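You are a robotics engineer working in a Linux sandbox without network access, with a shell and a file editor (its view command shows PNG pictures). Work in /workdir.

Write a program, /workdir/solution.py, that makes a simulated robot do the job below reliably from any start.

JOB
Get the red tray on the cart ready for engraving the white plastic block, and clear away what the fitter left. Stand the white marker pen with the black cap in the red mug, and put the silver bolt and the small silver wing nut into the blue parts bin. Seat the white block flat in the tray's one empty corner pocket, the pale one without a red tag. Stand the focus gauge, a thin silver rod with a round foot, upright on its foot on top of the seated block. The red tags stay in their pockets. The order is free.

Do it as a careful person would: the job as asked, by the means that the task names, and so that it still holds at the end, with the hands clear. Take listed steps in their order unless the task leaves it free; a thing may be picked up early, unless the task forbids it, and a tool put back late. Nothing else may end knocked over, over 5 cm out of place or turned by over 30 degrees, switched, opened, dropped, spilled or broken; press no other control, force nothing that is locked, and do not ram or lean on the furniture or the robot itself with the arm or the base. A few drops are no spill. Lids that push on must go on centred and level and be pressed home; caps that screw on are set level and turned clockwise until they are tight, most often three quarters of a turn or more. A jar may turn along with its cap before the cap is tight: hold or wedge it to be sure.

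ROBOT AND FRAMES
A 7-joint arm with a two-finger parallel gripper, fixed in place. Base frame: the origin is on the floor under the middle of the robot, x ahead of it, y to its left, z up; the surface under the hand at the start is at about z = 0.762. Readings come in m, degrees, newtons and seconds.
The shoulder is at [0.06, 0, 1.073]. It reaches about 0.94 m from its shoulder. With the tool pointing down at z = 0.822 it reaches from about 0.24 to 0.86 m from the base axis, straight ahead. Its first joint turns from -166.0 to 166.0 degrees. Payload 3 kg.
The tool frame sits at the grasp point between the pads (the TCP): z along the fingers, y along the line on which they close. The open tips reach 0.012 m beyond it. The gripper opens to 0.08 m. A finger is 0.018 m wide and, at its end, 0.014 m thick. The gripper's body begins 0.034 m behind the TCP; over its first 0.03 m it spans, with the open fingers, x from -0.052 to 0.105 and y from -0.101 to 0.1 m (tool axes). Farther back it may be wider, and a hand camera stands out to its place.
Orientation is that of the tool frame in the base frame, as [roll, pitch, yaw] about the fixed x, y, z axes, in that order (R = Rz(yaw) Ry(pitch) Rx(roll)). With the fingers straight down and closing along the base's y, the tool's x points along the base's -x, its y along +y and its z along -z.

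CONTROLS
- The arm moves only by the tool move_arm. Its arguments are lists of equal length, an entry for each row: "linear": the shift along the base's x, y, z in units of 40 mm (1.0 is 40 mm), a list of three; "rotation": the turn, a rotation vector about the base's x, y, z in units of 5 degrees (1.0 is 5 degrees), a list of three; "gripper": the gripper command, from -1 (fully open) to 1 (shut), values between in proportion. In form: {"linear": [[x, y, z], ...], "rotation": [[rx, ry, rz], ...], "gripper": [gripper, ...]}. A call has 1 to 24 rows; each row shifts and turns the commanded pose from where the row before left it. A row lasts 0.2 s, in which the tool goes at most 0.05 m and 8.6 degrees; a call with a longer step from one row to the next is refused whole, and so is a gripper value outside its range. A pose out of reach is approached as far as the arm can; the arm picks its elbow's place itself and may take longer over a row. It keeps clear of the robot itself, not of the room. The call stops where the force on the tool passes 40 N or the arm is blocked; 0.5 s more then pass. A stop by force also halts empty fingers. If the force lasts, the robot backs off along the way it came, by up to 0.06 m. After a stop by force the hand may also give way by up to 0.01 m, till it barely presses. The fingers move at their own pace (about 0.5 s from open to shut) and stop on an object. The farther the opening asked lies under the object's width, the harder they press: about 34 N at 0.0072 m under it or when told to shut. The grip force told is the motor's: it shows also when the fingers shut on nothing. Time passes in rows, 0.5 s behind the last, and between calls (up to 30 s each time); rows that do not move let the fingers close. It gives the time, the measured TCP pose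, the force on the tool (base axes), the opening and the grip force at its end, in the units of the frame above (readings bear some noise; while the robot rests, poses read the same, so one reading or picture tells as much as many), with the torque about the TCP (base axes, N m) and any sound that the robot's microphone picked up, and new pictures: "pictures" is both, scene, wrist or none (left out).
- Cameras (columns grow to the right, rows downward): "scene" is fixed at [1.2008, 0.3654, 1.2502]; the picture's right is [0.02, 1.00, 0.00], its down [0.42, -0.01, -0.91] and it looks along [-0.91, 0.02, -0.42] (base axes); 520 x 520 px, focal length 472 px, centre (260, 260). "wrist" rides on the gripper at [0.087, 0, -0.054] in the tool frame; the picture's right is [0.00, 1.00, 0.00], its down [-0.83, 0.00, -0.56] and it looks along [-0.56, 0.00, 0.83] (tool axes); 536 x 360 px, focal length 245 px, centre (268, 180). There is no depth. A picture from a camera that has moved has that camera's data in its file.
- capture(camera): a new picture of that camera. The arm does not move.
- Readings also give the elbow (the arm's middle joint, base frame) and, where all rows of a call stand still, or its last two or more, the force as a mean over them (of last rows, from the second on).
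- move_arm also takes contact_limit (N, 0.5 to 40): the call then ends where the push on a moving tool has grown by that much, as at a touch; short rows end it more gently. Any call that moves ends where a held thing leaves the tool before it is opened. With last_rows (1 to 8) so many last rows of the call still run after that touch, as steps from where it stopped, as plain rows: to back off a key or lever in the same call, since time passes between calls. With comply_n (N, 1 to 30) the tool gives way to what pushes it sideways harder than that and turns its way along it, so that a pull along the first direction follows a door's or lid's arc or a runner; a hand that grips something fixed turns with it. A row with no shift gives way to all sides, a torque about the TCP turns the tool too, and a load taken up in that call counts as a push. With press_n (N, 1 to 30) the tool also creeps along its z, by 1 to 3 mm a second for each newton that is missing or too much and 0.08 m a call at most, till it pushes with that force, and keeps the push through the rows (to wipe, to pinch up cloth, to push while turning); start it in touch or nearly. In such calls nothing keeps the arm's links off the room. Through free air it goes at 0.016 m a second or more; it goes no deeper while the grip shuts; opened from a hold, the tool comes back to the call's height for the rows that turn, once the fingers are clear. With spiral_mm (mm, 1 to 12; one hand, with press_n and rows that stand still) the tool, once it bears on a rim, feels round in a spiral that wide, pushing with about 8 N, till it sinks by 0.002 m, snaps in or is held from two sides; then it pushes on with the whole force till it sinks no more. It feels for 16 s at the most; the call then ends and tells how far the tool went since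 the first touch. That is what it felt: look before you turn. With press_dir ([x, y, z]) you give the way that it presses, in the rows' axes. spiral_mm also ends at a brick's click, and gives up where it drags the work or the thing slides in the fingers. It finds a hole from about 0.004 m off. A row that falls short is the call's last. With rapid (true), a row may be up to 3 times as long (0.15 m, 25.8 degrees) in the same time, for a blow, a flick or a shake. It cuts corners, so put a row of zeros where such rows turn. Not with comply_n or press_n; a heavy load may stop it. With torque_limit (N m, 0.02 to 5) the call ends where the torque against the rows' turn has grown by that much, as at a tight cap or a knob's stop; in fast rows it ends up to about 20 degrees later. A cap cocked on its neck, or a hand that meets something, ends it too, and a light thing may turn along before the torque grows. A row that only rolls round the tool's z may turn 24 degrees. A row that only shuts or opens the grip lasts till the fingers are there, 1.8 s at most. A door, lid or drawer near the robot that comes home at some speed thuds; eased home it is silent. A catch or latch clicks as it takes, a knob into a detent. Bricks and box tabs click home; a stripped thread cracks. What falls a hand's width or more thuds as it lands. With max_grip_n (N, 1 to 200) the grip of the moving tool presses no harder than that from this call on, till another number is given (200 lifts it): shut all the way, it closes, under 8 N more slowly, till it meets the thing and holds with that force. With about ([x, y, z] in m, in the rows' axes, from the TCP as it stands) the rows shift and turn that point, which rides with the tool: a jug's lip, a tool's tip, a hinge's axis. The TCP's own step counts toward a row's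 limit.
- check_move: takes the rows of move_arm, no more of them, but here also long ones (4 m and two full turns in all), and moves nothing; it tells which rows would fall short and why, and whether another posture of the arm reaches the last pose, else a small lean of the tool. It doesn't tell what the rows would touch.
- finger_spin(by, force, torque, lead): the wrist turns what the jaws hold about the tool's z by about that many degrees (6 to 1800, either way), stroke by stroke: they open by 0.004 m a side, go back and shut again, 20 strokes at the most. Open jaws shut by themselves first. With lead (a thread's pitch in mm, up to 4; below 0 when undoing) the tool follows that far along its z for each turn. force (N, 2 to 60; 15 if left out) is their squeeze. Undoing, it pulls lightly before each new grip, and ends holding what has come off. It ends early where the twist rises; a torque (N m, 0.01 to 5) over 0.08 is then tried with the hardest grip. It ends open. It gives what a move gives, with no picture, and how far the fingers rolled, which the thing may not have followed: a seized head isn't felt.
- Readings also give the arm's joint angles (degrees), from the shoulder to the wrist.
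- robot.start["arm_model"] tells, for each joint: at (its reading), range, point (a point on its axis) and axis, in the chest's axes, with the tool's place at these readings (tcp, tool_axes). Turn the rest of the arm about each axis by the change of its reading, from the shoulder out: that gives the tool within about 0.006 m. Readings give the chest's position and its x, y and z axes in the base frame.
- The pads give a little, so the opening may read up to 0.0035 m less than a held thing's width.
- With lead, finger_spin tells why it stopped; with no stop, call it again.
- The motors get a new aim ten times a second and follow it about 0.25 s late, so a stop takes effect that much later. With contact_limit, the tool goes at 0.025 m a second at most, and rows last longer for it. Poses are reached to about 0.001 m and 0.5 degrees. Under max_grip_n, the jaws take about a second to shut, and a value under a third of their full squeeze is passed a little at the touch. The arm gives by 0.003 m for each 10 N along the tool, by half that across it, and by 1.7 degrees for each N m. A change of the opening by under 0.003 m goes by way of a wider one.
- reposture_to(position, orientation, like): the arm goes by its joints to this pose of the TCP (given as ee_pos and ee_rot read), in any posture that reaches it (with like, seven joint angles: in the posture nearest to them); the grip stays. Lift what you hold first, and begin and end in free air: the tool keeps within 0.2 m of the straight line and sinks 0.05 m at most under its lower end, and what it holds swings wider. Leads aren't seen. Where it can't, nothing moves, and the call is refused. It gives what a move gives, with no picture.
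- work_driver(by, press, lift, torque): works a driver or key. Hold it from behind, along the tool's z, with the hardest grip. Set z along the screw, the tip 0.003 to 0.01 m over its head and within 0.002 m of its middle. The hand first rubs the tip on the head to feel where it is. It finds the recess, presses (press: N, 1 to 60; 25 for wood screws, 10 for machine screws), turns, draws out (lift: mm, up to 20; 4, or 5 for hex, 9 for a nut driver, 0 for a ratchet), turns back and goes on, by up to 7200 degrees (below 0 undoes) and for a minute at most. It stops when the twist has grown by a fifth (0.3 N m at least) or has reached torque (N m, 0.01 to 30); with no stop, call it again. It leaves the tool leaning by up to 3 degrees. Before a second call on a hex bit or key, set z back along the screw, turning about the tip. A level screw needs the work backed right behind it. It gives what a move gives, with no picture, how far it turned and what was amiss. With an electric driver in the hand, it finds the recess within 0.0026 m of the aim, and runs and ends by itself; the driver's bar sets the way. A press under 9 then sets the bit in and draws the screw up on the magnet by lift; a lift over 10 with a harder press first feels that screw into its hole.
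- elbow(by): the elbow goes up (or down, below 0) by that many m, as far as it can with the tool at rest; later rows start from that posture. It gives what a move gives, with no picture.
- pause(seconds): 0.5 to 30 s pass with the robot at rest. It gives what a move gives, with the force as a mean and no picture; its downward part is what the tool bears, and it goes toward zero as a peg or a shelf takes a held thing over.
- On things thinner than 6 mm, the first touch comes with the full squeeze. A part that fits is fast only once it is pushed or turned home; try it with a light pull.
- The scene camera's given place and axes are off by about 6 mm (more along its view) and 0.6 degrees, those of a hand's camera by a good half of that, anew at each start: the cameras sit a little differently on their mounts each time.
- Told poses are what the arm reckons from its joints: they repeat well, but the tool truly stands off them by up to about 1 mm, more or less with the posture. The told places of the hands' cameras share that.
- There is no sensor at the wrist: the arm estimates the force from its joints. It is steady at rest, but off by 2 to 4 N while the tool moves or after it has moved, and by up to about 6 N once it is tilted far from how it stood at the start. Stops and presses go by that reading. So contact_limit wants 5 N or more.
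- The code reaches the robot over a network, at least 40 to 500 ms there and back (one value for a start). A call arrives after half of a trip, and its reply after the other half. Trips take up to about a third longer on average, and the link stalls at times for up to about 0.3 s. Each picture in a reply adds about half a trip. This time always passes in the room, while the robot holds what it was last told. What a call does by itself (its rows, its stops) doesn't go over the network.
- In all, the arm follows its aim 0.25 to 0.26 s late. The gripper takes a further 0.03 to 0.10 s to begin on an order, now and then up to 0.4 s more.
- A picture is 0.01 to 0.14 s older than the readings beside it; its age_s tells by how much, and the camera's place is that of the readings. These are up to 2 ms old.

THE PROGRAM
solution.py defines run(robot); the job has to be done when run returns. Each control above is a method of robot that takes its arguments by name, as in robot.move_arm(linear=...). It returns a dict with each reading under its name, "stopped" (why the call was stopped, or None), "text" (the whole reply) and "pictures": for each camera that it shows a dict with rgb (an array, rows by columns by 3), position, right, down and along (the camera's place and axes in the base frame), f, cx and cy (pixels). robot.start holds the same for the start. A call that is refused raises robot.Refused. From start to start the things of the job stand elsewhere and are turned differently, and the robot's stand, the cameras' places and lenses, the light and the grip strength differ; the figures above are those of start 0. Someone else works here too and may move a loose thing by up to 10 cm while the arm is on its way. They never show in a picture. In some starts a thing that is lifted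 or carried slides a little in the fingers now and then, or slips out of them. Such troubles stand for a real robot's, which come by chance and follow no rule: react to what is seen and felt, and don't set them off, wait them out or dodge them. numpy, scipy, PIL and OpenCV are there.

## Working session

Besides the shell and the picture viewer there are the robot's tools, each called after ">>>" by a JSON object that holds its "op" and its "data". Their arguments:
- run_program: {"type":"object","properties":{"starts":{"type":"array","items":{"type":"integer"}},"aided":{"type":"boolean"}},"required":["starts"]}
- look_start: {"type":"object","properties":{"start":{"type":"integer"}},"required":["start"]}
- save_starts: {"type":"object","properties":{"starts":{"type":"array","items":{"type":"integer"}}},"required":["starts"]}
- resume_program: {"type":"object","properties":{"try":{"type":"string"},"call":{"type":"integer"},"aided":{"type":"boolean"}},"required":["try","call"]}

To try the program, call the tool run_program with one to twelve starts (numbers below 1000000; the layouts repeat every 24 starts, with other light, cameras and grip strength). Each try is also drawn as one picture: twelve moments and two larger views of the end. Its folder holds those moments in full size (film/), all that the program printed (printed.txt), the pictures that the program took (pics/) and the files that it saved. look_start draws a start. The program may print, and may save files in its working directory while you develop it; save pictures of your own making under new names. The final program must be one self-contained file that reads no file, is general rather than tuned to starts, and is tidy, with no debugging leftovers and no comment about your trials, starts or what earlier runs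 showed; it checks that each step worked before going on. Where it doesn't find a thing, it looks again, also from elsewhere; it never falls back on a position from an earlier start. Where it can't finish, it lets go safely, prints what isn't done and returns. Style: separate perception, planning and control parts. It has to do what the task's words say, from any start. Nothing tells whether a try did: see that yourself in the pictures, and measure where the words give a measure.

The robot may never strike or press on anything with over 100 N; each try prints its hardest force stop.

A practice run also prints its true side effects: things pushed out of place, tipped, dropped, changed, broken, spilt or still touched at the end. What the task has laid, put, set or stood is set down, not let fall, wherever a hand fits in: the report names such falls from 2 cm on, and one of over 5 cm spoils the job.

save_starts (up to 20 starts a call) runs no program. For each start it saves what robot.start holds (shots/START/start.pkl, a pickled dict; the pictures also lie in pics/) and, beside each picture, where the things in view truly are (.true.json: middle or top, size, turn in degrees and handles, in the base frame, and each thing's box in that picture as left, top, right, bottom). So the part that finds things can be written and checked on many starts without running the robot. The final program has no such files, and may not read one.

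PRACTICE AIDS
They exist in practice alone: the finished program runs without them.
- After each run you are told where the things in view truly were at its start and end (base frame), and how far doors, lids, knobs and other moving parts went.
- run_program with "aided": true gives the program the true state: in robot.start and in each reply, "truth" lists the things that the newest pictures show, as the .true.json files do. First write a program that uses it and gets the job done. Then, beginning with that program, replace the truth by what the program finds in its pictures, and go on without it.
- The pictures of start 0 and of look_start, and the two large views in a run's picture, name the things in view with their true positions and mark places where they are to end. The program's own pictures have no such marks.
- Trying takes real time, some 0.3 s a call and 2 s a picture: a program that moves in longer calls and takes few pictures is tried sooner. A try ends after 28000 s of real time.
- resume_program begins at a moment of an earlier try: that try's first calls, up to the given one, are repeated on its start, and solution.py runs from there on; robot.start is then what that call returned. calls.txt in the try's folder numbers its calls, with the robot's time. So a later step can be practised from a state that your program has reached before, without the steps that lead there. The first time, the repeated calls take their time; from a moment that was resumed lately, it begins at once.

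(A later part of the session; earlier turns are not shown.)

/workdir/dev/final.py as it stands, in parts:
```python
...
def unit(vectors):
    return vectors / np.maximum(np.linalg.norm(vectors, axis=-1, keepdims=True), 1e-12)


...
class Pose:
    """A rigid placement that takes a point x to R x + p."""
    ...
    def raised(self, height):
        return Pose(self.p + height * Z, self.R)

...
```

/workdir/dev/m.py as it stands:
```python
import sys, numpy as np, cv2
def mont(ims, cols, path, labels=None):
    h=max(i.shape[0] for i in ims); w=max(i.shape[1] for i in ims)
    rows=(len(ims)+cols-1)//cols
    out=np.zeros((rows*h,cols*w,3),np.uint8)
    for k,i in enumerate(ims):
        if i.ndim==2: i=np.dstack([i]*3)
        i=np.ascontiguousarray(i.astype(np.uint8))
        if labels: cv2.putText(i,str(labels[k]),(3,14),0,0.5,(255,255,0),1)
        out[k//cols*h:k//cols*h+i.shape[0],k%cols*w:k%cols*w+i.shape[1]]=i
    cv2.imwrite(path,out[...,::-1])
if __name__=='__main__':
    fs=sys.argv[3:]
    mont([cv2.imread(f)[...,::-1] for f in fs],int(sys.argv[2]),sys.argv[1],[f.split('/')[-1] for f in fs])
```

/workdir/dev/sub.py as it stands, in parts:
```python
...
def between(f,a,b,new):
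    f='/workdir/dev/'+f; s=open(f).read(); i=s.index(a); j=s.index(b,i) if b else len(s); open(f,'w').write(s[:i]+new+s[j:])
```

```bash
cd /workdir/dev; cat src/2_plan.py
```

```text
# ======================================================================================
# Planning
# ======================================================================================

class Kinematics:
    """The arm's joints, from the model that the robot tells at the start."""

    STRETCHED_ELBOW = 28.0
    ROOM_WEIGHTS = (1, 1, 1, 2.5, 1, 1, 0.8)

    def __init__(self, start):
        model = start["arm_model"]
        chest = Pose(start["chest position"], np.transpose(start["chest axes"]))
        self.at = np.radians(model["at"])
        self.limits = np.radians(model["range"])
        self.limits[3, 0] = np.radians(self.STRETCHED_ELBOW)
        self.points = chest.apply(model["point"])
        self.axes = unit(np.array(model["axis"]) @ chest.R.T)
        self.tool = chest @ Pose(model["tcp"], np.transpose(model["tool_axes"]))
        self.shoulder = self.points[1]

    def azimuth(self, point):
        return heading(point - self.shoulder)

    def radius(self, point):
        return float(np.hypot(*(point - self.shoulder)[:2]))

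    def point_at(self, azimuth, radius, z):
        return np.append(self.shoulder[:2] + radius * turn(Z, azimuth)[:2, 0], z)

    def forward(self, q):
        """For rows of joint angles (radians): tool places and turns, joint points and axes."""
        R, p = np.tile(np.eye(3), (len(q), 1, 1)), np.zeros((len(q), 3))
        points, axes = [], []
        for point, axis, angle in zip(self.points, self.axes, (q - self.at).T):
            points.append(R @ point + p)
            axes.append(R @ axis)
            R = R @ turn(axis, np.degrees(angle))
            p = points[-1] - R @ point
        return R @ self.tool.p + p, R @ self.tool.R, np.stack(points, 1), np.stack(axes, 1)

    def solve(self, poses):
        """Elbow-up joint angles for tool poses, and the degrees left to the nearest joint limit.

        The slack is negative where the pose is out of reach.
        """
        goal_p, goal_R = np.array([pose.p for pose in poses]), np.array([pose.R for pose in poses])
        azimuths = np.array([self.azimuth(pose.p) for pose in poses])
        twists = np.array([split_turn(pose.R)[1] for pose in poses])
        q = np.radians(np.tile([0.0, 25.0, 0.0, 105.0, 0.0, 50.0, 0.0], (len(poses), 1)))
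        q[:, 0] = np.radians(azimuths)
        q[:, 6] = np.radians(wrap(azimuths - twists + 45) - 45)
        for _ in range(40):
            p, R, points, axes = self.forward(q)
            twist = Rotation.from_matrix(goal_R @ R.transpose(0, 2, 1)).as_rotvec()
            error = np.hstack([goal_p - p, 0.3 * twist])
            J = np.concatenate([np.cross(axes, p[:, None] - points), 0.3 * axes], 2).transpose(0, 2, 1)
            drift = -0.3 * q * [0, 0, 1, 0, 0.2, 0, 0]
            wanted = error[..., None] - J @ drift[..., None]
            damped = J @ J.transpose(0, 2, 1) + 2e-5 * np.eye(6)
            step = drift + (J.transpose(0, 2, 1) @ np.linalg.solve(damped, wanted))[..., 0]
            step /= np.maximum(np.abs(step).max(1, keepdims=True) / 0.3, 1)
            q = np.clip(q + step, *self.limits.T)
        room = np.degrees(np.minimum(q - self.limits[:, 0], self.limits[:, 1] - q))
        slack = (room * self.ROOM_WEIGHTS).min(1)
        return q, np.where(np.linalg.norm(error, axis=1) < 0.002, slack, -1.0)

    def wrist_balls(self, q):
        """Centres and radii of balls that cover the wrist and the forearm."""
        _, _, points, axes = (part[0] for part in self.forward(q[None]))
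        wrist, across, back = points[5], axes[5], -axes[4]
        places = [(0, 0, 0.052), (0.04, 0, 0.052), (0.08, 0, 0.050), (0.075, 0.06, 0.045),
                  (0.06, 0.12, 0.050), (0.02, 0.19, 0.060), (0, 0.26, 0.060)]
        return np.array([wrist + a * across + b * back for a, b, _ in places]), np.array(places)[:, 2]


def split_turn(R):
    """A tool's turn as a tilt away from straight down (rotation vector) and a heading."""
    axis = np.cross(-Z, R[:, 2])
    tilt = unit(axis) * np.arctan2(np.linalg.norm(axis), -R[2, 2])
    return tilt, heading(-Rotation.from_rotvec(-tilt).apply(R[:, 0]))


@dataclass
class Option:
    """A tool pose to choose from, the fingers' opening there, how unwelcome it is, and the load it has."""
    tool: Pose
    opening: float
    cost: float = 0.0
    load: "Load" = None


@dataclass
class Load:
    """The thing in the hand, its pose in the tool frame, and the opening that holds it."""
    name: str
    in_tool: Pose
    width: float


@dataclass
class Hold:
    """In a thing's frame: where the pads take it, what they close along, and what is to point up."""
    point: np.ndarray
    axis: np.ndarray
    width: float
    cost: float = 0.0
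    up: np.ndarray = None
    tip_clearance: float = 0.0015


PEN_LEAN = 18.0
HOLDS = {
    "block": [Hold(shift * X, Y, BLOCK_SIZE[1], 60 * abs(shift), Z, 0.0055) for shift in (0, 0.012, -0.012)] + [
        Hold(NONE, X, BLOCK_SIZE[0], 3.0, Z, 0.0055)],
    "gauge": [Hold(TAB.p, Y, TAB_SIZE[1], 0.0, Z), Hold(TAB.p, TAB.R[:, 0], TAB_SIZE[0], 1.0, Z)],
    "pen": [Hold(end * along * X, Y, 2 * PEN_RADIUS, cost, turn(Y, -end * PEN_LEAN) @ (end * X))
            for end in (1, -1) for along, cost in ((0.047, 0.0), (0.054, 0.5))],
    "bolt": [Hold(along * X, axis, 0.009, cost) for axis in (Y, Z)
             for along, cost in ((-0.008, 0.0), (0.004, 0.7), (0.016, 1.5))] + [Hold(NONE, X, 0.057, 2.0)],
    "nut": [Hold(0.016 * Z, X, 0.037), Hold(0.005 * Z, Y, 0.013, 2.0), Hold(0.009 * Z, Z, 0.012, 3.0)],
}
PITCHES = (0, 10, -10, 18, -18, 25, -25, 33, -33, 40, 47)
MAX_TILT = 62.0


def tilt(fingers, down=-Z):
    return np.degrees(np.arccos(np.clip(fingers @ down, -1, 1)))


def grasp_options(name, scene, homeward):
    """Ways to take a thing as it rests; if homeward, only such as let it be turned for its home.

    The pads turn the thing into line as they close, so the fingers may come askew.
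    """
    thing = scene.pose_of(name)
    base = thing.apply(surface(SOLIDS[name], 0.01))[:, 2].min()
    options = []
    for hold, side, pitch in product(HOLDS[name], (90, -90), PITCHES):
        point, axis = thing.apply(hold.point), thing.R @ hold.axis
        square = hand_turn(heading(axis) + side, pitch)
        later = tilt(square[:, 2], -thing.R @ hold.up) if homeward and hold.up is not None else 0
        if abs(axis[2]) > 0.45 or later > MAX_TILT:
            continue
        R_held = Rotation.align_vectors([axis * (1, 1, 0)], [axis])[0].as_matrix() @ thing.R
        held = Pose(point - R_held @ hold.point, R_held)
        thin, flat = hold.width < 0.02, point[2] - base < 0.005
        for skew in (0, 15, -15, 30, -30, 45, -45) if thin else (0, 10, -10):
            R = turn(Z, skew) @ square
            opening = min(hold.width + 0.022 + FINGER_WIDTH * np.tan(np.radians(abs(skew))), MAX_OPENING)
            tips = finger_tips(opening) @ R.T
            lowest = max(base, scene.floor(point + tips, name).max()) + hold.tip_clearance - tips[:, 2].min()
            if lowest - point[2] < 0.017 and (skew == 0 or opening < MAX_OPENING):
                place = np.append(point[:2], max(point[2], lowest))
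                cost = hold.cost + (pitch / (20 if flat else 35)) ** 2 + (later / 35) ** 2 + abs(skew) / (15 if thin else 6)
                load = Load(name, Pose(place, square).inverse() @ held, hold.width)
                options.append(Option(Pose(place, R), opening, cost, load))
    return options


def bin_options(load, bin_pose):
    """Low releases over the bin's front half, the bolt ahead of the nut.

    The bin is narrower than the hand with its camera. So the hand is pitched until a side wall
    passes under the camera's stalk, and rolled until the palm clears the low front wall.
    """
    wanted = -0.048 if load.name == "bolt" else -0.028
    opening = min(load.width + 0.012, MAX_OPENING)
    return [Option(bin_pose @ Pose((-side * 0.037, along, height), hand_turn(90 - side * 90, pitch, -side * 8)),
                   opening, 250 * (height - 0.039) + 30 * abs(along - wanted) + abs(pitch - 20) / 20, load)
            for side, pitch, along, height in product(
                (1, -1), (20, 10), (-0.048, -0.038, -0.028), (0.039, 0.042, 0.046, 0.054, 0.064))]


def wall_options(bin_pose, push):
    """Grips on the top of the bin's side walls, to push it along. On the trailing wall it cannot tip."""
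    return [Option(bin_pose @ Pose((side * 0.0725, along, BIN_SIZE[2] - 0.012), hand_turn(yaw, pitch)), 0.03,
                   20 * abs(along) + abs(pitch) / 20 + 2 * side * unit(push) @ bin_pose.R[:, 0], Load("bin", LEVEL, 0.005))
            for side, along, yaw, pitch in product((1, -1), (0, 0.05, -0.05), (90, -90), (0, 18, -18))]


def mug_options(load, mug):
    """The pen's long end down on the mug's floor, its top leaning away from the hand."""
    grip = load.in_tool.inverse()
    end = -np.sign(grip.p[0])
    tip = Pose(end * PEN_LENGTH / 2 * X, turn(Z, 90 - end * 90))
    options = []
    for lean, azimuth in product((PEN_LEAN, PEN_LEAN / 2), range(0, 360, 15)):
        offset = (MUG_HEIGHT - MUG_FLOOR) / 2 * np.tan(np.radians(lean))
        place = Pose(mug.p, turn(Z, azimuth)) @ Pose(
            (offset, 0, MUG_FLOOR + PEN_RADIUS * np.sin(np.radians(lean))), turn(Y, 90 - lean))
        options.append(Option(place @ tip.inverse() @ grip, load.width + 0.016, 2 - 2 * lean / PEN_LEAN, load))
    return options


def resting_options(load, poses):
    """The held thing at any of the poses."""
    opening = min(load.width + (0.024 if load.name == "gauge" else 0.012), MAX_OPENING)
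    return [Option(pose @ load.in_tool.inverse(), opening, 0.0, load) for pose in poses]


@dataclass
class Errand:
    """A thing to be carried to its home, or else to a spot on the tray where it is easier to take."""
    name: str
    spot: Pose = None

    HOVERS = dict(bin=0.17, mug=0.125, tray=0.035, block=0.035)

    @property
    def target(self):
        return "tray" if self.spot else HOMES[self.name]

    @property
    def hover(self):
        return self.HOVERS[self.target]

    def places(self, load, scene):
        """Ways to set the held thing down."""
        target, up = scene.pose_of(self.target), BLOCK_SIZE[2] / 2 * Z
        if self.spot:
            return resting_options(load, [self.spot])
        if self.name == "block":
            return resting_options(load, [scene.pocket @ Pose(up, turn(Z, yaw)) for yaw in (0, 180)])
        if self.name == "gauge":
            return resting_options(load, [Pose(target.p + up, turn(Z, yaw)) for yaw in range(0, 360, 15)])
        return mug_options(load, target) if self.name == "pen" else bin_options(load, target)


class Planner:
    """Chooses tool poses and routes that are in reach and clear of the things on the cart."""

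    MIN_CLEARANCE, GOOD_CLEARANCE, ROUTE_CLEARANCE = 0.004, 0.020, 0.025
    MIN_SLACK, GOOD_SLACK = 4.0, 20.0
    GRASP_HOVER, BIN_PUSH = 0.14, 0.038

    def __init__(self, kinematics, scene):
        self.kinematics, self.scene = kinematics, scene
        self.hand_points = surface(HAND_SOLIDS, 0.007)

    def supposing(self, name, pose):
        """A planner for the time when a thing is at another pose, or with None in the hand."""
        scene = copy(self.scene)
        scene.things = {other: place for other, place in {**scene.things, name: pose}.items() if place}
        return Planner(self.kinematics, scene)

    def clearance(self, option, q):
        """The least gap of hand, wrist and load on the straight way down to an option."""
        scene, name = self.scene, option.load.name
        under = ("block",) if scene.over("block", BLOCK_SIZE, option.tool.p) else ()
        hand = option.tool.apply(self.hand_points)
        touching = [option.tool.apply(surface(finger_solids(option.opening), 0.007))]
        if name not in scene.things:
            touching.append((option.tool @ option.load.in_tool).apply(surface(SOLIDS[name], 0.007)))
        balls, radii = self.kinematics.wrist_balls(q)
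        gaps = [hand[:, 2] - scene.floor(hand, name), balls[:, 2] - radii - CART_Z]
        for height in (0.0, 0.015, 0.035, 0.06, 0.09, 0.12):
            gaps += [scene.gaps(hand + height * Z), scene.gaps(balls + height * Z) - radii,
                     scene.gaps(np.vstack(touching) + height * Z, (name, *under))]
            least = min(map(np.min, gaps))
            if least < self.MIN_CLEARANCE:
                break
        return least

    def slack_costs(self, poses):
        """Joint angles for tool poses, and a cost that rises near the joints' limits."""
        q, slack = self.kinematics.solve(poses)
        return q, np.where(slack < self.MIN_SLACK, np.inf, 2 * np.maximum(1 - slack / self.GOOD_SLACK, 0))

    def ranked(self, options, now, hover):
        """Yields the options that can be reached from a hover above them with their full costs, the best first."""
        q, tight = self.slack_costs([option.tool.raised(h) for h in (0, hover) for option in options])
        costs = tight.reshape(2, -1).max(0) + [option.cost + now.angle(option.tool) / 200 for option in options]
        checked = []
        for i in np.argsort(costs)[:np.isfinite(costs).sum()]:
            while checked and checked[0].cost <= costs[i]:
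                yield checked.pop(0)
            clearance = self.clearance(options[i], q[i])
            if clearance >= self.MIN_CLEARANCE:
                checked.append(replace(options[i], cost=costs[i] + 2 * max(0, 1 - clearance / self.GOOD_CLEARANCE)))
                checked.sort(key=lambda option: option.cost)
        yield from checked

    def carries(self, errand, now, missed=()):
        """A few grasps for an errand, each with the way to set the thing down, the best pair first."""
        options = grasp_options(errand.name, self.scene, homeward=not errand.spot)
        for option in options:
            option.cost += 2 * sum(option.tool.distance(tool) < 0.01 and option.tool.angle(tool) < 25 for tool in missed)
        carrying, pairs = self.supposing(errand.name, None), []
        for grasp in islice(self.ranked(options, now, self.GRASP_HOVER) if options else (), 30):
            place = next(carrying.ranked(errand.places(grasp.load, self.scene), grasp.tool, errand.hover), None)
            pairs += [(grasp, place)] if place else []
            if len(pairs) == 6:
                break
        return sorted(pairs, key=lambda pair: pair[0].cost + pair[1].cost)

    def errands(self, name, now):
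        """Yields the errand straight home, and then detours by spots from which a way leads home."""
        yield Errand(name)
        thing, tray, detours = self.scene.pose_of(name), self.scene.pose_of("tray"), []
        height = TRAY_SIZE[2] + thing.p[2] - thing.apply(surface(SOLIDS[name], 0.01))[:, 2].min()
        for x, yaw in product((0.0, -0.6), range(0, 360, 30)):
            spot = Pose(tray.apply((x * self.scene.corner[0], 0.6 * self.scene.corner[1], height)), turn(Z, yaw) @ thing.R)
            pairs = self.supposing(name, spot).carries(Errand(name), now)
            if pairs and spot.distance(thing) > 0.03:
                detours.append((pairs[0][0].cost + pairs[0][1].cost, Errand(name, spot)))
        yield from (errand for _, errand in sorted(detours, key=lambda detour: detour[0])[:8])

    def push_to_free(self, name):
        """A small shift of the bin away from a thing that lies beside it, if there is room for one."""
        scene = self.scene
        bin_pose, half = scene.pose_of("bin"), np.divide(BIN_SIZE, 2)
        beside = bin_pose.local(scene.pose_of(name).p) * (1, 1, 0)
        away = bin_pose.R @ (np.clip(beside, -half, half) - beside)
        inside = [other for other, pose in scene.things.items() if scene.over("bin", BIN_SIZE, pose.p)]
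        if name not in inside and np.linalg.norm(away) < 0.09:
            for askew in (0, 30, -30):
                push = turn(Z, askew) @ unit(away) * self.BIN_PUSH
                if scene.gaps(bin_pose.apply(WALLS["bin"]) + push, (name, *inside)).min() > self.MIN_CLEARANCE:
                    return push
        return None

    def viewpoints(self, name, target, height, aside, now):
        """Yields tool poses at a height over the cart whose camera sees a thing's place from ever other sides.

        The camera aims so far aside of the place, to see past a load.
        """
        inward = unit((self.kinematics.shoulder - target) * (1, 1, 0))
        tools, sights, costs = [], [], []
        for yaw, pitch, short in product(range(0, 360, 30), (-4, 8, 20, 32), (0, 0.05, 0.1, 0.17)):
            camera = Pose((CART_Z + height) * Z, hand_turn(yaw, pitch)) @ CAMERA_IN_TOOL
            aim = camera.p + camera.R[:, 2] * (target[2] - camera.p[2]) / camera.R[2, 2]
            camera.p += target + short * inward + aside * camera.R[:, 0] - aim
            tools.append(camera @ CAMERA_IN_TOOL.inverse())
            sights.append(unit(camera.p - target))
            costs.append(abs(pitch - 8) / 30 + 10 * short)
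        sights = np.array(sights)
        costs += self.slack_costs(tools)[1] + 6 * self.scene.hidden(target, sights, name)
        while np.isfinite(costs).any():
            best = np.argmin(costs + [now.angle(tool) / 150 for tool in tools])
            now = tools[best]
            costs += 4 * np.maximum(1 - np.linalg.norm(sights - sights[best], axis=1) / 0.6, 0)
            costs[best] = np.inf
            yield now

    def swing(self, start, goal, last_joint, steps=16):
        """Poses on an arc round the shoulder, turning the way that the last joint allows."""
        kin = self.kinematics
        goal_joint = np.degrees(kin.solve([goal])[0][0, 6])
        ends = []
        for pose, joint in ((start, last_joint), (goal, goal_joint)):
            azimuth = kin.azimuth(pose.p)
            tilt, twist = split_turn(turn(Z, -azimuth) @ pose.R)
            ends.append([azimuth, kin.radius(pose.p), pose.p[2], wrap(twist + joint) - joint, *tilt])
        return [Pose(kin.point_at(azimuth, radius, z),
                     turn(Z, azimuth) @ Rotation.from_rotvec(tilt).as_matrix() @ hand_turn(twist))
                for azimuth, radius, z, twist, *tilt in np.linspace(*ends, steps + 1)]

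    def route(self, start, goal, last_joint, opening, load=None):
        """Up, across and down, no higher than it takes to pass over all things."""
        points = [self.hand_points[::3], surface(finger_solids(opening), 0.01)]
        if load:
            points.append(load.in_tool.apply(surface(SOLIDS[load.name], 0.01)))
        points = np.vstack(points)
        arc = self.swing(start, goal, last_joint)
        floor = CART_Z + TRAY_SIZE[2]
        for height in np.arange(min(start.p[2], goal.p[2]), 1.3, 0.015):
            across = [Pose((*pose.p[:2], max(pose.p[2], height)), pose.R) for pose in arc]
            swept = (pose.apply(points) for pose in across)
            if all(min(self.scene.gaps(part).min(), part[:, 2].min() - floor) >= self.ROUTE_CLEARANCE for part in swept):
                return across + [goal]
        raise Trouble("no clear route")
```

```bash
cd /workdir/dev; cat src/3_control.py
```

```text
# ======================================================================================
# Control
# ======================================================================================

class Setback(Trouble):
    """Something went amiss that another attempt may get over."""


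class Slipped(Exception):
    """The thing in the hand has slipped out."""


class Arm:
    """Moves the tool and the fingers, and keeps the newest readings."""

    SHIFT_UNIT, TURN_UNIT, MAX_ROWS = 0.04, 5.0, 24
    FAST, CARRY, GENTLE, SLOW, CREEP = 0.04, 0.03, 0.02, 0.01, 0.004
    TURN_STEP = 7.5
    TOUCH, PUSH = 6.0, 15.0

    def __init__(self, robot):
        self.robot = robot
        self.command = -1.0
        self.load = None
        self._read(robot.start)

    def _read(self, reply):
        self.pose = Pose(reply["ee_pos"], Rotation.from_euler("xyz", reply["ee_rot"], degrees=True).as_matrix())
        self.joints = np.array(reply["joint angles"])
        self.opening = reply["opening"]
        if self.load and self.opening < self.load.width / 2:
            name, self.load = self.load.name, None
            raise Slipped(f"the {name} slipped out of the fingers")
        return reply

    def _rows(self, poses):
        steps = list(zip([self.pose] + poses, poses))
        return dict(
            linear=[((b.p - a.p) / self.SHIFT_UNIT).tolist() for a, b in steps],
            rotation=[(Rotation.from_matrix(b.R @ a.R.T).as_rotvec(degrees=True) / self.TURN_UNIT).tolist()
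                      for a, b in steps],
            gripper=[self.command] * len(steps))

    def _paced(self, path, step):
        """One pose a row along the path, easing in and out."""
        path = [self.pose] + path
        marks = np.cumsum([0] + [max(a.distance(b) / step, a.angle(b) / self.TURN_STEP, 1e-6)
                                 for a, b in zip(path, path[1:])])
        strides = np.array([0.5] + [1.0] * int(marks[-1]) + [0.5])
        poses = []
        for at in np.interp(np.cumsum(strides) / strides.sum() * marks[-1], marks, range(len(path))):
            i = min(int(at), len(path) - 2)
            a, b = path[i:i + 2]
            twist = Rotation.from_matrix(b.R @ a.R.T).as_rotvec() * (at - i)
            poses.append(Pose(a.p + (b.p - a.p) * (at - i), Rotation.from_rotvec(twist).as_matrix() @ a.R))
        return poses

    def can_follow(self, path):
        return "would fall short" not in self.robot.check_move(**self._rows(path))

    def follow(self, path, step=FAST, feel=None):
        """Goes along the poses. It stops where it feels a given force, and tells whether it did."""
        poses = self._paced(path, min(step, self.CARRY) if self.load else step)
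        limit = dict(contact_limit=feel) if feel else {}
        for first in range(0, len(poses), self.MAX_ROWS):
            part = poses[first:first + self.MAX_ROWS]
            reply = self._read(self.robot.move_arm(**self._rows(part), **limit))
            if reply["stopped"] and feel:
                return True
            if reply["stopped"] or self.pose.distance(part[-1]) > 0.008 or self.pose.angle(part[-1]) > 4:
                raise Setback(f"the arm did not get there ({reply['stopped'] or 'out of reach'})")
        return False

    def reposture(self, pose, joints):
        """Goes by the joints, where no straight way leads to the pose."""
        try:
            self._read(self.robot.reposture_to(
                position=pose.p.tolist(), like=np.asarray(joints).tolist(),
                orientation=Rotation.from_matrix(pose.R).as_euler("xyz", degrees=True).tolist()))
        except self.robot.Refused as refusal:
            raise Setback(f"the arm cannot get there ({refusal})") from None

    def raise_elbow(self):
        """The elbow drifts sideways as the arm travels; the plans reckon with it up."""
        if abs(self.joints[2]) > 15:
            self._read(self.robot.elbow(by=0.2))

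    def set_opening(self, opening):
        self.load = None
        self.command = float(np.clip(1 - 2 * opening / MAX_OPENING, -1, 1))
        self._read(self.robot.move_arm(**self._rows([self.pose])))

    def picture(self, camera):
        """A picture, taken once the arm has come to rest."""
        self._read(self.robot.pause(seconds=0.5))
        return self.robot.capture(camera=camera)["pictures"][camera]


class Pilot:
    """Takes the tool from pose to pose along planned routes."""

    def __init__(self, arm, planner):
        self.arm, self.planner = arm, planner

    def reaches(self, tool, hover=0.0):
        """Whether the robot agrees that it can go over to a pose and down to it."""
        arm = self.arm
        return arm.can_follow(self.planner.swing(arm.pose, tool.raised(hover), arm.joints[6]) + [tool])

    def rise(self, height):
        """Straight up, till the tool is at least so high over the cart."""
        missing = CART_Z + height - self.arm.pose.p[2]
        if missing > 0.005:
            self.arm.follow([self.arm.pose.raised(missing)])

    def travel(self, goal):
        arm = self.arm
        path = self.planner.route(arm.pose, goal, arm.joints[6], arm.opening, arm.load)
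        if arm.can_follow(path):
            arm.follow(path)
        else:
            height = max(pose.p[2] for pose in path) + 0.06
            self.rise(height - CART_Z)
            above = goal.raised(height - goal.p[2])
            arm.reposture(above, np.degrees(self.planner.kinematics.solve([above])[0][0]))
            arm.follow([goal])
        arm.raise_elbow()
```

```bash
cd /workdir/dev; cat src/4_job.py
```

```text
# ======================================================================================
# The job
# ======================================================================================

@contextmanager
def reporting():
    """Prints what went wrong in a step, and lets the work go on after it."""
    try:
        yield
    except Trouble as trouble:
        print(trouble)


class Scout:
    """Takes the wrist camera round the cart and keeps the scene up to date."""

    # Heights of the tool over the cart for looking at a thing. All are above the tallest thing.
    HEIGHTS = dict(tray=0.21, bin=0.30, mug=0.23)
    CLOSE_HEIGHT, SURVEY_HEIGHT, LOAD_HEIGHT = 0.165, 0.33, 0.07
    SEARCH_RADIUS = 0.13

    def __init__(self, pilot):
        self.pilot, self.arm, self.planner = pilot, pilot.arm, pilot.planner
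        self.scene, self.kinematics = self.planner.scene, self.planner.kinematics
        self.mount = LEVEL
        self.surveyed = {}

    def view(self, picture, load=None):
        """A picture from the wrist, without what the fingers and a load cover."""
        tool = self.arm.pose
        covers = [tool.apply(solid.surface(1)) for solid in finger_solids(self.arm.opening) + knuckles(self.arm.opening)]
        if load:
            covers += [(tool @ load.in_tool).apply(solid.surface(0.01)) for solid in SOLIDS[load.name]]
        return View(picture, self.mount, covers)

    def look(self):
        return self.view(self.arm.picture("wrist"), self.arm.load)

    def views_of(self, name, point, count=3):
        """Pictures of a place from several sides."""
        height, aside = self.HEIGHTS.get(name, self.CLOSE_HEIGHT), 0.0
        if self.arm.load:
            height, aside = height + self.LOAD_HEIGHT, 0.08
        self.pilot.rise(min(height, self.CLOSE_HEIGHT + self.LOAD_HEIGHT))
        views = []
        for tool in islice(self.planner.viewpoints(name, point, height, aside, self.arm.pose), 4 * count):
            if len(views) < count and self.pilot.reaches(tool):
                with reporting():
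                    self.pilot.travel(tool)
                    views.append(self.look())
        return views

    def overview(self, azimuth):
        """Pictures from high up, looking down on the cart to either side of an azimuth."""
        side, views = np.sign(self.kinematics.azimuth(self.arm.pose.p) - azimuth) or 1, []
        for towards, radius in zip(azimuth + side * np.linspace(44, -44, 5), cycle((0.52, 0.40))):
            place = self.kinematics.point_at(towards, radius, CART_Z + self.SURVEY_HEIGHT)
            with reporting():
                self.pilot.travel(Pose(place, hand_turn(towards, 25)))
                views.append(self.look())
        return views

    def measure_tray(self, point, earlier=()):
        """Looks at the tray round a point from all sides, which also calibrates the camera."""
        views = self.views_of("tray", point, 4)
        found = self.scene.sightings("tray", views, point, 0.2)
        if not found or found[0].score < self.scene.SURE["tray"]:
            raise Trouble("the tray was not found")
        self.mount = self.scene.note_tray([*views, *earlier], found[0].pose)
        return views

    def survey(self):
        """Finds the tray, and takes the pictures in which all the other things are first sought."""
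        scene, ahead = self.scene, self.kinematics.point_at(0, 0.3, CART_Z)
        guess = scene.sightings("tray", [View(self.arm.picture("scene"))], ahead, 0.9)[0].pose.p
        overviews = self.overview(self.kinematics.azimuth(guess))
        for point in [guess] + [found.pose.p for found in scene.sightings("tray", overviews, ahead, 0.9)[:2]]:
            with reporting():
                tray_views = self.measure_tray(point, overviews)
                break
        tray = scene.pose_of("tray")
        middle = self.kinematics.point_at(self.kinematics.azimuth(tray.p), 0.45, CART_Z)
        self.surveyed = dict.fromkeys(("bin", "mug", "block", "gauge"), (overviews, middle, 0.5))
        self.surveyed.update(dict.fromkeys(("pen", "bolt", "nut"), (tray_views, tray.p, 0.24)))

    def inspect(self, name, point):
        """Seeks a thing round a point in close views. What shows off to the side is looked at anew."""
        for _ in range(3):
            found = self.scene.best_sighting(name, self.views_of(name, point), point, self.SEARCH_RADIUS)
            belief = self.scene.belief(name, found) if found else 0
            if belief < 0.7:
                break
            if np.hypot(*(found.pose.p - point)[:2]) < 0.05:
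                if belief >= 1:
                    self.scene.note(name, found.pose)
                return belief >= 1
            point = found.pose.p
        return False

    def search_cart(self, name, first):
        """Seeks a thing all over the cart, beginning near a point."""
        azimuth = self.kinematics.azimuth(self.scene.pose_of("tray").p)
        places = [self.kinematics.point_at(azimuth + offset, radius, CART_Z)
                  for radius, step in ((0.36, 30), (0.55, 20), (0.74, 15)) for offset in range(-60, 46, step)]
        if not any(self.inspect(name, point) for point in sorted(places, key=lambda p: np.linalg.norm(p - first))):
            self.scene.things.pop(name, None)

    def update(self, *needed):
        """Looks for the things in doubt, and for needed ones that are missing.

        With a load in the hand, a long search for a thing that is not needed is put off.
        """
        scene = self.scene
        if scene.leads.pop("tray", None):
            self.measure_tray(scene.things["tray"].p)
        for name in scene.SURE:
            if name in self.surveyed:
                found = scene.sightings(name, *self.surveyed.pop(name))
                scene.leads[name] = distinct([one.pose.p for one in found], 0.05)
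            if name in scene.leads or (name in needed and name not in scene.things):
                leads = scene.leads.pop(name, [])
                if any(self.inspect(name, point) for point in leads):
                    continue
                if self.arm.load and name not in needed:
                    scene.leads[name] = leads
                else:
                    self.search_cart(name, leads[0] if leads else self.arm.pose.p)

    def confirm(self, view, names):
        """Checks the known poses of things against a picture. Gives those that are now in doubt."""
        moved = [name for name in names if name in self.scene.things and self.scene.seems_moved(name, view)]
        for name in moved:
            self.scene.doubt(name)
        return moved


class Handler:
    """Picks things up and sets them down, with a look before each approach."""

    TALL_THINGS = ("bin", "mug", "gauge")
    HIGH, LOW, LIFT = Planner.GRASP_HOVER, 0.05, 0.05

    def __init__(self, scout):
        self.scout, self.pilot, self.arm = scout, scout.pilot, scout.arm
        self.planner, self.scene = scout.planner, scout.scene
        self.missed = []
        self.unmoved = {}
        self.bin_pushed = False

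    def choose_grasp(self, name):
        """An errand that gets the thing nearer its home, and the grasp for it."""
        for errand in self.planner.errands(name, self.arm.pose):
            for grasp, place in self.planner.carries(errand, self.arm.pose, self.missed):
                if self.pilot.reaches(grasp.tool, self.HIGH) and self.pilot.reaches(place.tool, self.HIGH):
                    return errand, grasp
        return None, None

    def choose_place(self, errand):
        ranked = self.planner.ranked(errand.places(self.arm.load, self.scene), self.arm.pose, errand.hover)
        for place in islice(ranked, 8):
            if self.pilot.reaches(place.tool, self.HIGH):
                return place
        raise Trouble(f"there is no clear way to set the {errand.name} down")

    def check(self, view, names):
        """Breaks off if a thing seems to have moved, unless a close look has just found it where it was."""
        scene = self.scene
        names = [name for name in names if name in scene.things
                 and not (name in self.unmoved and self.unmoved[name].distance(scene.things[name]) < 0.004)]
        moved = self.scout.confirm(view, names)
        self.unmoved.update({name: scene.things[name] for name in moved})
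        if moved:
            raise Setback(f"the {' and the '.join(moved)} may have been moved")

    def pick(self, grasp):
        arm, name = self.arm, grasp.load.name
        arm.set_opening(grasp.opening)
        self.pilot.travel(grasp.tool.raised(self.HIGH))
        self.check(self.scout.look(), {name, *self.TALL_THINGS})
        arm.follow([grasp.tool.raised(self.LOW)])
        self.check(self.scout.look(), [name])
        arm.follow([grasp.tool.raised(0.025)])
        arm.follow([grasp.tool], arm.SLOW, feel=arm.TOUCH)
        self.unmoved.clear()
        if arm.pose.distance(grasp.tool) < 0.004:
            arm.set_opening(0)
        if abs(arm.opening - grasp.load.width) > 0.0045 or arm.command < 1:
            self.missed.append(grasp.tool)
            self.scene.doubt(name)
            arm.set_opening(grasp.opening)
            raise Setback(f"the fingers missed the {name}")
        arm.load = Load(name, arm.pose.inverse() @ grasp.tool @ grasp.load.in_tool, arm.opening)
        del self.scene.things[name]
        arm.follow([arm.pose.raised(self.LIFT)], arm.GENTLE)

    def approach(self, errand):
        """Brings the load over its place, and checks there both the place and how the load sits in the hand."""
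        arm, load = self.arm, self.arm.load
        above = self.choose_place(errand).tool.raised(errand.hover)
        if errand.target == "mug":
            above.p -= 0.06 * unit(above.R[:, 2] * (1, 1, 0))
        self.pilot.travel(above)
        picture = arm.picture("wrist")
        if errand.target != "bin":
            load.in_tool = find_in_hand(load.name, self.scout.view(picture), arm.pose, load.in_tool)
        self.check(self.scout.view(picture, load), {errand.target, *self.TALL_THINGS})
        place = self.choose_place(errand)
        if arm.pose.angle(place.tool) > 10:
            self.pilot.travel(place.tool.raised(errand.hover))
        arm.follow([place.tool.raised(errand.hover)], arm.GENTLE)
        return place

    def release(self, opening):
        """Lets go, and expects the thing where it was held."""
        arm, load = self.arm, self.arm.load
        self.scene.things[load.name] = arm.pose @ load.in_tool
        self.scene.doubt(load.name)
        self.unmoved.clear()
        arm.set_opening(opening)
        arm.follow([arm.pose.raised(0.04)], arm.GENTLE)

    def put(self, errand):
        """Sets the load down: onto a floor that it feels, or low over the bin's."""
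        arm = self.arm
        for _ in range(4):
            try:
                place = self.approach(errand)
                if not arm.follow([place.tool.raised(0.015)], arm.SLOW, feel=arm.TOUCH):
                    arm.follow([place.tool.raised(0 if errand.target == "bin" else -0.008)], arm.CREEP, feel=arm.TOUCH)
                if arm.pose.p[2] - place.tool.p[2] < 0.01:
                    return self.release(place.opening)
                self.scene.doubt(errand.target)
                print(f"the {errand.name} met something on its way down")
            except Setback as setback:
                print(setback)
            self.scout.update(errand.target)
        raise Setback(f"the {errand.name} could not be set down")

    def put_back(self, grasp):
        """Frees the hand safely: the load goes back to where it was taken, or else straight down."""
        arm = self.arm
        with reporting():
            self.pilot.travel(grasp.tool.raised(self.LIFT))
        with reporting():
            arm.follow([arm.pose.raised(grasp.tool.p[2] - 0.005 - arm.pose.p[2])], arm.SLOW, feel=arm.TOUCH)
        self.release(grasp.opening)

    def make_room(self, name):
        """Pushes the bin a little away from a thing beside which the hand does not fit, but only once."""
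        arm, scene = self.arm, self.scene
        push = None if self.bin_pushed else self.planner.push_to_free(name)
        grips = () if push is None else self.planner.ranked(wall_options(scene.things["bin"], push), arm.pose, self.LIFT)
        grip = next((grip for grip in grips if self.pilot.reaches(grip.tool, self.LIFT)), None)
        if grip is None:
            raise Trouble(f"there is no clear way to take the {name} where it is")
        arm.set_opening(grip.opening)
        self.pilot.travel(grip.tool.raised(self.LIFT))
        scene.doubt("bin")
        scene.doubt(name)
        if not arm.follow([grip.tool], arm.SLOW, feel=arm.TOUCH):
            self.bin_pushed = True
            arm.set_opening(0)
            with reporting():
                arm.follow([Pose(arm.pose.p + push, arm.pose.R)], arm.SLOW, feel=arm.PUSH)
            arm.set_opening(grip.opening)
        arm.follow([arm.pose.raised(self.LIFT)], arm.GENTLE)

    def carry_home(self, name):
        """One attempt. It ends with an empty hand, and with a lead to the thing wherever it is."""
        errand, grasp = self.choose_grasp(name)
        if grasp is None:
            return self.make_room(name)
        try:
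            try:
                self.pick(grasp)
                self.put(errand)
            finally:
                if self.arm.load:
                    self.put_back(grasp)
        except Slipped as slip:
            self.arm.set_opening(MAX_OPENING / 2)
            way_back = (grasp.tool.p - self.arm.pose.p) * (1, 1, 0)
            below = np.append(self.arm.pose.p[:2], CART_Z)
            self.scene.leads[name] = [below + unit(way_back) * min(back, np.linalg.norm(way_back)) for back in (0.07, 0.2)]
            self.scene.doubt("gauge")
            raise Setback(slip) from None


class Job:
    """Brings each thing home in turn. What is in the way of one may be gone in the next round."""

    ROUNDS, ATTEMPTS = 3, 8
    STEPS = dict(bolt="the bolt in the bin", nut="the wing nut in the bin", pen="the pen in the mug",
                 block="the block in the pocket", gauge="the gauge on the block")

    def __init__(self, robot):
        self.scene = Scene()
        self.pilot = Pilot(Arm(robot), Planner(Kinematics(robot.start), self.scene))
        self.scout = Scout(self.pilot)
        self.handler = Handler(self.scout)

    def bring_home(self, name):
        """Tries till the thing has been seen at its home."""
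        scene = self.scene
        for attempt in count():
            try:
                self.scout.update(name, HOMES[name])
                if scene.is_home(name) or attempt >= self.ATTEMPTS or (name == "gauge" and not scene.is_home("block")):
                    return
                self.handler.carry_home(name)
                if scene.is_home("gauge"):
                    scene.doubt("gauge")
            except Setback as setback:
                print(setback)
                if attempt >= self.ATTEMPTS:
                    return

    def run(self):
        with reporting():
            self.scout.survey()
            for _, name in product(range(self.ROUNDS), self.STEPS):
                with reporting():
                    self.bring_home(name)
            self.pilot.rise(Scout.CLOSE_HEIGHT)
        left = [step for name, step in self.STEPS.items() if not self.scene.is_home(name)]
        print("Not done: " + "; ".join(left) if left else "All done.")


def run(robot):
    Job(robot).run()
```

```bash
cd /workdir; ls runs | tail -20; grep -v "^truth\|^  " runs/014_start26/printed.txt | head -80; cat dev/wrap.py dev/pre.py dev/h.py
```

```text
011_start11
011_start13
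011_start17
011_start18
011_start19
011_start20
011_start21
011_start22
012_start37
012_start42
012_start43
012_start46
013_start42
013_start46
014_start25
014_start26
014_start27
014_start28
014_start29
014_start46
pocket [ 0.5 -0.5  0.1] <bin 0.73 e1><mug 0.33 e1><block 0.77 e1><pen 0.68 e2><gauge 0.52 e0><bolt 0.37 e1><nut 0.36 e1>
PICK bolt w9 p10 <bolt 0.36 e1>
PICK nut w37 p-18 <nut 0.37 e2 t115>
PICK pen w18 p-25 REPOSTURE the arm cannot get there (it found no way there; nothing moved)
REPOSTURE the arm cannot get there (it found no way there; nothing moved)
REPOSTURE the arm cannot get there (it found no way there; nothing moved)
REPOSTURE the arm cannot get there (it found no way there; nothing moved)
the pen could not be set down
<pen 0.70 e1><pen 0.67 e1>
PICK pen w18 p25 REPOSTURE the arm cannot get there (it found no way there; nothing moved)
REPOSTURE the arm cannot get there (it found no way there; nothing moved)
REPOSTURE the arm cannot get there (it found no way there; nothing moved)
REPOSTURE the arm cannot get there (it found no way there; nothing moved)
the pen could not be set down
<pen 0.70 e1>
PICK pen w18 p-18 [doubt pen e85]the pen may have been moved
<pen 0.71 e2><pen 0.70 e2>
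PICK pen w18 p-25 REPOSTURE the arm cannot get there (it found no way there; nothing moved)
REPOSTURE the arm cannot get there (it found no way there; nothing moved)
REPOSTURE the arm cannot get there (it found no way there; nothing moved)
REPOSTURE the arm cannot get there (it found no way there; nothing moved)
the pen could not be set down
<pen 0.69 e2>
PICK pen w18 p-25 REPOSTURE the arm cannot get there (it found no way there; nothing moved)
REPOSTURE the arm cannot get there (it found no way there; nothing moved)
REPOSTURE the arm cannot get there (it found no way there; nothing moved)
REPOSTURE the arm cannot get there (it found no way there; nothing moved)
the pen could not be set down
<pen 0.69 e1>
PICK pen w18 p-25 REPOSTURE the arm cannot get there (it found no way there; nothing moved)
REPOSTURE the arm cannot get there (it found no way there; nothing moved)
REPOSTURE the arm cannot get there (it found no way there; nothing moved)
REPOSTURE the arm cannot get there (it found no way there; nothing moved)
the pen could not be set down
<pen 0.68 e2>
PICK pen w18 p-25 REPOSTURE the arm cannot get there (it found no way there; nothing moved)
REPOSTURE the arm cannot get there (it found no way there; nothing moved)
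REPOSTURE the arm cannot get there (it found no way there; nothing moved)
REPOSTURE the arm cannot get there (it found no way there; nothing moved)
the pen could not be set down
<pen 0.71 e2>
PICK pen w18 p-25 REPOSTURE the arm cannot get there (it found no way there; nothing moved)
REPOSTURE the arm cannot get there (it found no way there; nothing moved)
REPOSTURE the arm cannot get there (it found no way there; nothing moved)
REPOSTURE the arm cannot get there (it found no way there; nothing moved)
the pen could not be set down
<pen 0.68 e2>
PICK block w44 p-18 (hand block d0.0 a0.0 e1>1)<block 0.80 e1>
PICK gauge w7 p0 (hand gauge d0.0 a0.0 e1>1)<gauge 0.39 e1>
PICK pen w18 p-25 REPOSTURE the arm cannot get there (it found no way there; nothing moved)
REPOSTURE the arm cannot get there (it found no way there; nothing moved)
REPOSTURE the arm cannot get there (it found no way there; nothing moved)
REPOSTURE the arm cannot get there (it found no way there; nothing moved)
the pen could not be set down
<pen 0.69 e2>
PICK pen w18 p-25 REPOSTURE the arm cannot get there (it found no way there; nothing moved)
REPOSTURE the arm cannot get there (it found no way there; nothing moved)
REPOSTURE the arm cannot get there (it found no way there; nothing moved)
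REPOSTURE the arm cannot get there (it found no way there; nothing moved)
the pen could not be set down
<pen 0.69 e1>
PICK pen w18 p-25 REPOSTURE the arm cannot get there (it found no way there; nothing moved)
REPOSTURE the arm cannot get there (it found no way there; nothing moved)
REPOSTURE the arm cannot get there (it found no way there; nothing moved)
REPOSTURE the arm cannot get there (it found no way there; nothing moved)
the pen could not be set down
<pen 0.69 e1>
PICK pen w18 p-25 REPOSTURE the arm cannot get there (it found no way there; nothing moved)
REPOSTURE the arm cannot get there (it found no way there; nothing moved)
REPOSTURE the arm cannot get there (it found no way there; nothing moved)
REPOSTURE the arm cannot get there (it found no way there; nothing moved)
the pen could not be set down
<pen 0.69 e1>
PICK pen w18 p-25 REPOSTURE the arm cannot get there (it found no way there; nothing moved)
REPOSTURE the arm cannot get there (it found no way there; nothing moved)
REPOSTURE the arm cannot get there (it found no way there; nothing moved)
REPOSTURE the arm cannot get there (it found no way there; nothing moved)
the pen could not be set down
<pen 0.69 e1>
PICK pen w18 p-25 REPOSTURE the arm cannot get there (it found no way there; nothing moved)


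# ---- dev logging ----
import pickle as _pk, time as _t
_N={'marker pen':'pen','red mug':'mug','bolt':'bolt','parts bin':'bin','wing nut':'nut','white plastic block':'block','focus gauge':'gauge','red tray corner pocket':'pocket'}
_MID=dict(bin=(0,0,.0625),mug=(.0195,0,.0485),block=(0,0,0),gauge=(0,0,.036),pen=(0,0,0),bolt=(0,0,.0015),nut=(0,0,.0095))
_L=dict(pics=[],events=[]); _T={}; _H=set()
_P=lambda p:(p.p.copy(),p.R.copy())
def _err(n,pose):
    if n not in _T: return '?'
    return f"{np.linalg.norm(pose.apply(_MID[n])-_T[n]['centre'])*1000:.0f}"
def _ev(kind,scene,**k): _L['events'].append(dict(kind=kind,things={n:_P(p) for n,p in scene.things.items()},corner=scene.corner,truth=dict(_T),**k))
def _picture(s,camera):
    s._read(s.robot.pause(seconds=0.5)); r=s.robot.capture(camera=camera)
    new={_N[x['name']]:x for x in r.get('truth',[]) if x['name'] in _N}
    for n,x in new.items():
        if n in _T and n not in _H and n!='pocket':
            d=np.linalg.norm(np.subtract(x['centre'],_T[n]['centre']))
            if d>.004: print(f'!!MOVED {n} {d*1000:.0f}mm!!',end='')
    _T.update(new)
    return r['pictures'][camera]
Arm.picture=_picture
_view=Scout.view
def _v(s,picture,load=None):
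    v=_view(s,picture,load); v.idx=len(_L['pics'])
    _L['pics'].append(dict(picture=picture,tool=_P(s.arm.pose),opening=s.arm.opening,load=load and (load.name,_P(load.in_tool),load.width))); _L['mount']=_P(s.mount)
    return v
Scout.view=_v
_bs=Scene.best_sighting
def _b(s,name,views,centre,radius):
    f=_bs(s,name,views,centre,radius)
    _ev('inspect',s,name=name,idx=[v.idx for v in views],centre=centre,result=f and (_P(f.pose),f.score))
    print(f"<{name} {f.score:.2f} e{_err(name,f.pose)}"+(f" t{np.degrees(np.arccos(np.clip(f.pose.R[2,2],-1,1))):.0f}" if f.pose.R[2,2]<.995 else '')+'>' if f else f'<{name} none>',end='')
    return f
Scene.best_sighting=_b
_sm=Scene.seems_moved
def _s(s,name,view):
    m=_sm(s,name,view); _ev('confirm',s,name=name,idx=[view.idx],result=m)
    if m: print(f'[doubt {name} e{_err(name,s.things[name])}]',end='')
    return m
Scene.seems_moved=_s
_fh=find_in_hand
def find_in_hand(name,view,tool,in_tool):
    r=_fh(name,view,tool,in_tool); _L['events'].append(dict(kind='hand',name=name,idx=[view.idx],prior=_P(in_tool),result=_P(r),truth=dict(_T)))
    print(f'(hand {name} d{r.distance(in_tool)*1000:.1f} a{r.angle(in_tool):.1f} e{_err(name,tool@in_tool)}>{_err(name,tool@r)})',end='')
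    return r
_nt=Scene.note_tray
def _n(s,views,tray):
    m=_nt(s,views,tray); _ev('tray',s,name='tray',idx=[v.idx for v in views])
    if 'pocket' in _T: print('pocket',((s.pocket.p-_T['pocket']['top'])*1000).round(1),end=' ')
    return m
Scene.note_tray=_n
_pick=Handler.pick
_G=[0]
def _p(s,g):
    _G[0]=g.load.name
    print(f"\nPICK {g.load.name} w{g.load.width*1000:.0f} p{np.degrees(np.arcsin(g.tool.R[2,0])):.0f}",end=' '); return _pick(s,g)
Handler.pick=_p
_so=Arm.set_opening
def _o(s,o):
    if o==0: _H.add(_G[0])
    return _so(s,o)
Arm.set_opening=_o
_rp=Arm.reposture
def _r(s,*a): print('REPOSTURE',end=' '); return _rp(s,*a)
Arm.reposture=_r
_run=run
def run(robot):
    try: _run(robot)
    finally: _pk.dump(_L,open('log.pkl','wb')); print('pics',len(_L['pics']),'cpu',round(_t.process_time()),'MB',__import__('resource').getrusage(0).ru_maxrss//1024)
import os as _os
_os.environ['OMP_NUM_THREADS']=_os.environ['OPENBLAS_NUM_THREADS']='1'
import cv2 as _cv; _cv.setNumThreads(1)
import sys,glob,pickle,time,os
sys.path.insert(0,'/workdir/dev')
from m import mont
for _f in sorted(glob.glob('/workdir/dev/src/[0-3]*.py')): exec(compile(open(_f).read(),_f,'exec'))
cv2.setNumThreads(1)
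np.set_printoptions(suppress=True,linewidth=200)
NAMES={'marker pen':'pen','red mug':'mug','bolt':'bolt','parts bin':'bin','wing nut':'nut','white plastic block':'block','focus gauge':'gauge','red tray corner pocket':'pocket'}
MID=dict(bin=(0,0,.0625),mug=(.0195,0,.0485),block=(0,0,0),gauge=(0,0,.036),pen=(0,0,0),bolt=(0,0,.0015),nut=(0,0,.0095),tray=(0,0,0.0035))
def truths(lst): return {NAMES[x['name']]:x for x in lst if x['name'] in NAMES}
def true_pose(n,x):
    R=turn(Z,x['yaw'])@RESTS[n][0].R
    return Pose(np.array(x['centre'])-R@MID[n],R)
def true_tray(t): return Pose(t['top'],turn(Z,t['yaw']))@Pose((-0.124,0.094,-0.004))
def draw(img,view,shape,pose,k=1,col=(0,255,0)):
    q=view.pose.inverse()@pose; P,N,F=(a[0] for a in trace(shape.edges,q.R[None],q.p[None])); u=view.pixels(P)
    for a,f in zip(u,F):
        if f and abs(a)<3000: cv2.circle(img,(int(round((a.real+.5)*k-.5)),int(round((a.imag+.5)*k-.5))),1,col,-1)
    return img
def crop(view,shape,pose,size=260,more=()):
    q=view.pose.inverse()@pose; P,N,F=(a[0] for a in trace(shape.edges,q.R[None],q.p[None])); u=view.pixels(P)
    c=complex((u.real.min()+u.real.max())/2,(u.imag.min()+u.imag.max())/2); h=min(max(np.ptp(u.real),np.ptp(u.imag))*.65+6,260); k=size/(2*h)
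    A=np.array([[k,0,size/2-k*c.real],[0,k,size/2-k*c.imag]]); im=cv2.warpAffine(view.rgb,A,(size,size),flags=cv2.INTER_CUBIC)
    for sh,po,col in((shape,pose,(0,255,0)),)+tuple(more):
        q=view.pose.inverse()@po; P,N,F=(a[0] for a in trace(sh.edges,q.R[None],q.p[None])); u=view.pixels(P)
        for a in u[F>0]:
            a=(a-c)*k+size/2*(1+1j)
            if abs(a)<3000: cv2.circle(im,(int(round(a.real)),int(round(a.imag))),1,col,-1)
    return im
def covers(e):
    tool=Pose(*e['tool']); return [tool.apply(b.surface(1))for b in finger_solids(e['opening'])]+[tool.apply(Box((0,s*(e['opening']/2+.02),-.04),(.03,.035,.02)).surface(1)) for s in(-1,1)]
RUNS=[r for r in sorted(glob.glob('/workdir/runs/00[679]_*'))]
def load(r): return pickle.load(open(r+'/log.pkl','rb'))
def setup(r):
    m,t,c=pickle.load(open('/workdir/dev/cal.pkl','rb'))[r]; m=Pose(*m); tray=Pose(*t)
    def floor(p):
        l=tray.local(np.column_stack([p[:,:2],np.zeros(len(p))])); return CART_Z+TRAY_SIZE[2]*(abs(l[:,:2])<np.array(TRAY_SIZE[:2])/2).all(1)
    return m,tray,floor
```

```bash
cd /workdir/dev; cp -r src src_014; cat > /tmp/e1.py <<'EOF'
from sub import *
f='src/2_plan.py'
between(f,'@dataclass\nclass Option:','@dataclass\nclass Hold:','''@dataclass
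class Load:
    """The thing in the hand, its pose in the tool frame, and the opening that holds it."""
    name: str
    in_tool: Pose
    width: float


@dataclass
class Option:
    """A tool pose to choose from, the fingers' opening there, how unwelcome it is, and the load it has.

    The tool comes straight down from a hover, after a look from there or from a little farther back.
    """
    tool: Pose
    opening: float
    cost: float
    load: Load
    hover: float
    back: float = 0.0

    @property
    def above(self):
        return self.tool.raised(self.hover)

    @property
    def lookout(self):
        return Pose(self.above.p - self.back * unit(self.tool.R[:, 2] * (1, 1, 0)), self.tool.R)


''')
EOF
cat sub.py; grep -n "hover\|HOVER\|missed\|reaches" src/*.py *.py | grep -v "^final\|^base1\|^job_truth\|^explore"
```

```text
def sub(f,*pairs):
    f='/workdir/dev/'+f; s=open(f).read()
    for a,b in zip(pairs[::2],pairs[1::2]):
        assert a in s,(f,a)
        s=s.replace(a,b)
    open(f,'w').write(s)
def between(f,a,b,new):
    f='/workdir/dev/'+f; s=open(f).read(); i=s.index(a); j=s.index(b,i) if b else len(s); open(f,'w').write(s[:i]+new+s[j:])
src/2_plan.py:208:    HOVERS = dict(bin=0.17, mug=0.125, tray=0.035, block=0.035)
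src/2_plan.py:215:    def hover(self):
src/2_plan.py:216:        return self.HOVERS[self.target]
src/2_plan.py:235:    GRASP_HOVER, BIN_PUSH = 0.14, 0.038
src/2_plan.py:270:    def ranked(self, options, now, hover):
src/2_plan.py:271:        """Yields the options that can be reached from a hover above them with their full costs, the best first."""
src/2_plan.py:272:        q, tight = self.slack_costs([option.tool.raised(h) for h in (0, hover) for option in options])
src/2_plan.py:284:    def carries(self, errand, now, missed=()):
src/2_plan.py:288:            option.cost += 2 * sum(option.tool.distance(tool) < 0.01 and option.tool.angle(tool) < 25 for tool in missed)
src/2_plan.py:290:        for grasp in islice(self.ranked(options, now, self.GRASP_HOVER) if options else (), 30):
src/2_plan.py:291:            place = next(carrying.ranked(errand.places(grasp.load, self.scene), grasp.tool, errand.hover), None)
src/3_control.py:105:    def reaches(self, tool, hover=0.0):
src/3_control.py:108:        return arm.can_follow(self.planner.swing(arm.pose, tool.raised(hover), arm.joints[6]) + [tool])
src/4_job.py:49:            if len(views) < count and self.pilot.reaches(tool):
src/4_job.py:143:    HIGH, LOW, LIFT = Planner.GRASP_HOVER, 0.05, 0.05
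src/4_job.py:148:        self.missed = []
src/4_job.py:155:            for grasp, place in self.planner.carries(errand, self.arm.pose, self.missed):
src/4_job.py:156:                if self.pilot.reaches(grasp.tool, self.HIGH) and self.pilot.reaches(place.tool, self.HIGH):
src/4_job.py:161:        ranked = self.planner.ranked(errand.places(self.arm.load, self.scene), self.arm.pose, errand.hover)
src/4_job.py:163:            if self.pilot.reaches(place.tool, self.HIGH):
src/4_job.py:190:            self.missed.append(grasp.tool)
src/4_job.py:193:            raise Setback(f"the fingers missed the {name}")
src/4_job.py:201:        above = self.choose_place(errand).tool.raised(errand.hover)
src/4_job.py:211:            self.pilot.travel(place.tool.raised(errand.hover))
src/4_job.py:212:        arm.follow([place.tool.raised(errand.hover)], arm.GENTLE)
src/4_job.py:255:        grip = next((grip for grip in grips if self.pilot.reaches(grip.tool, self.LIFT)), None)
```

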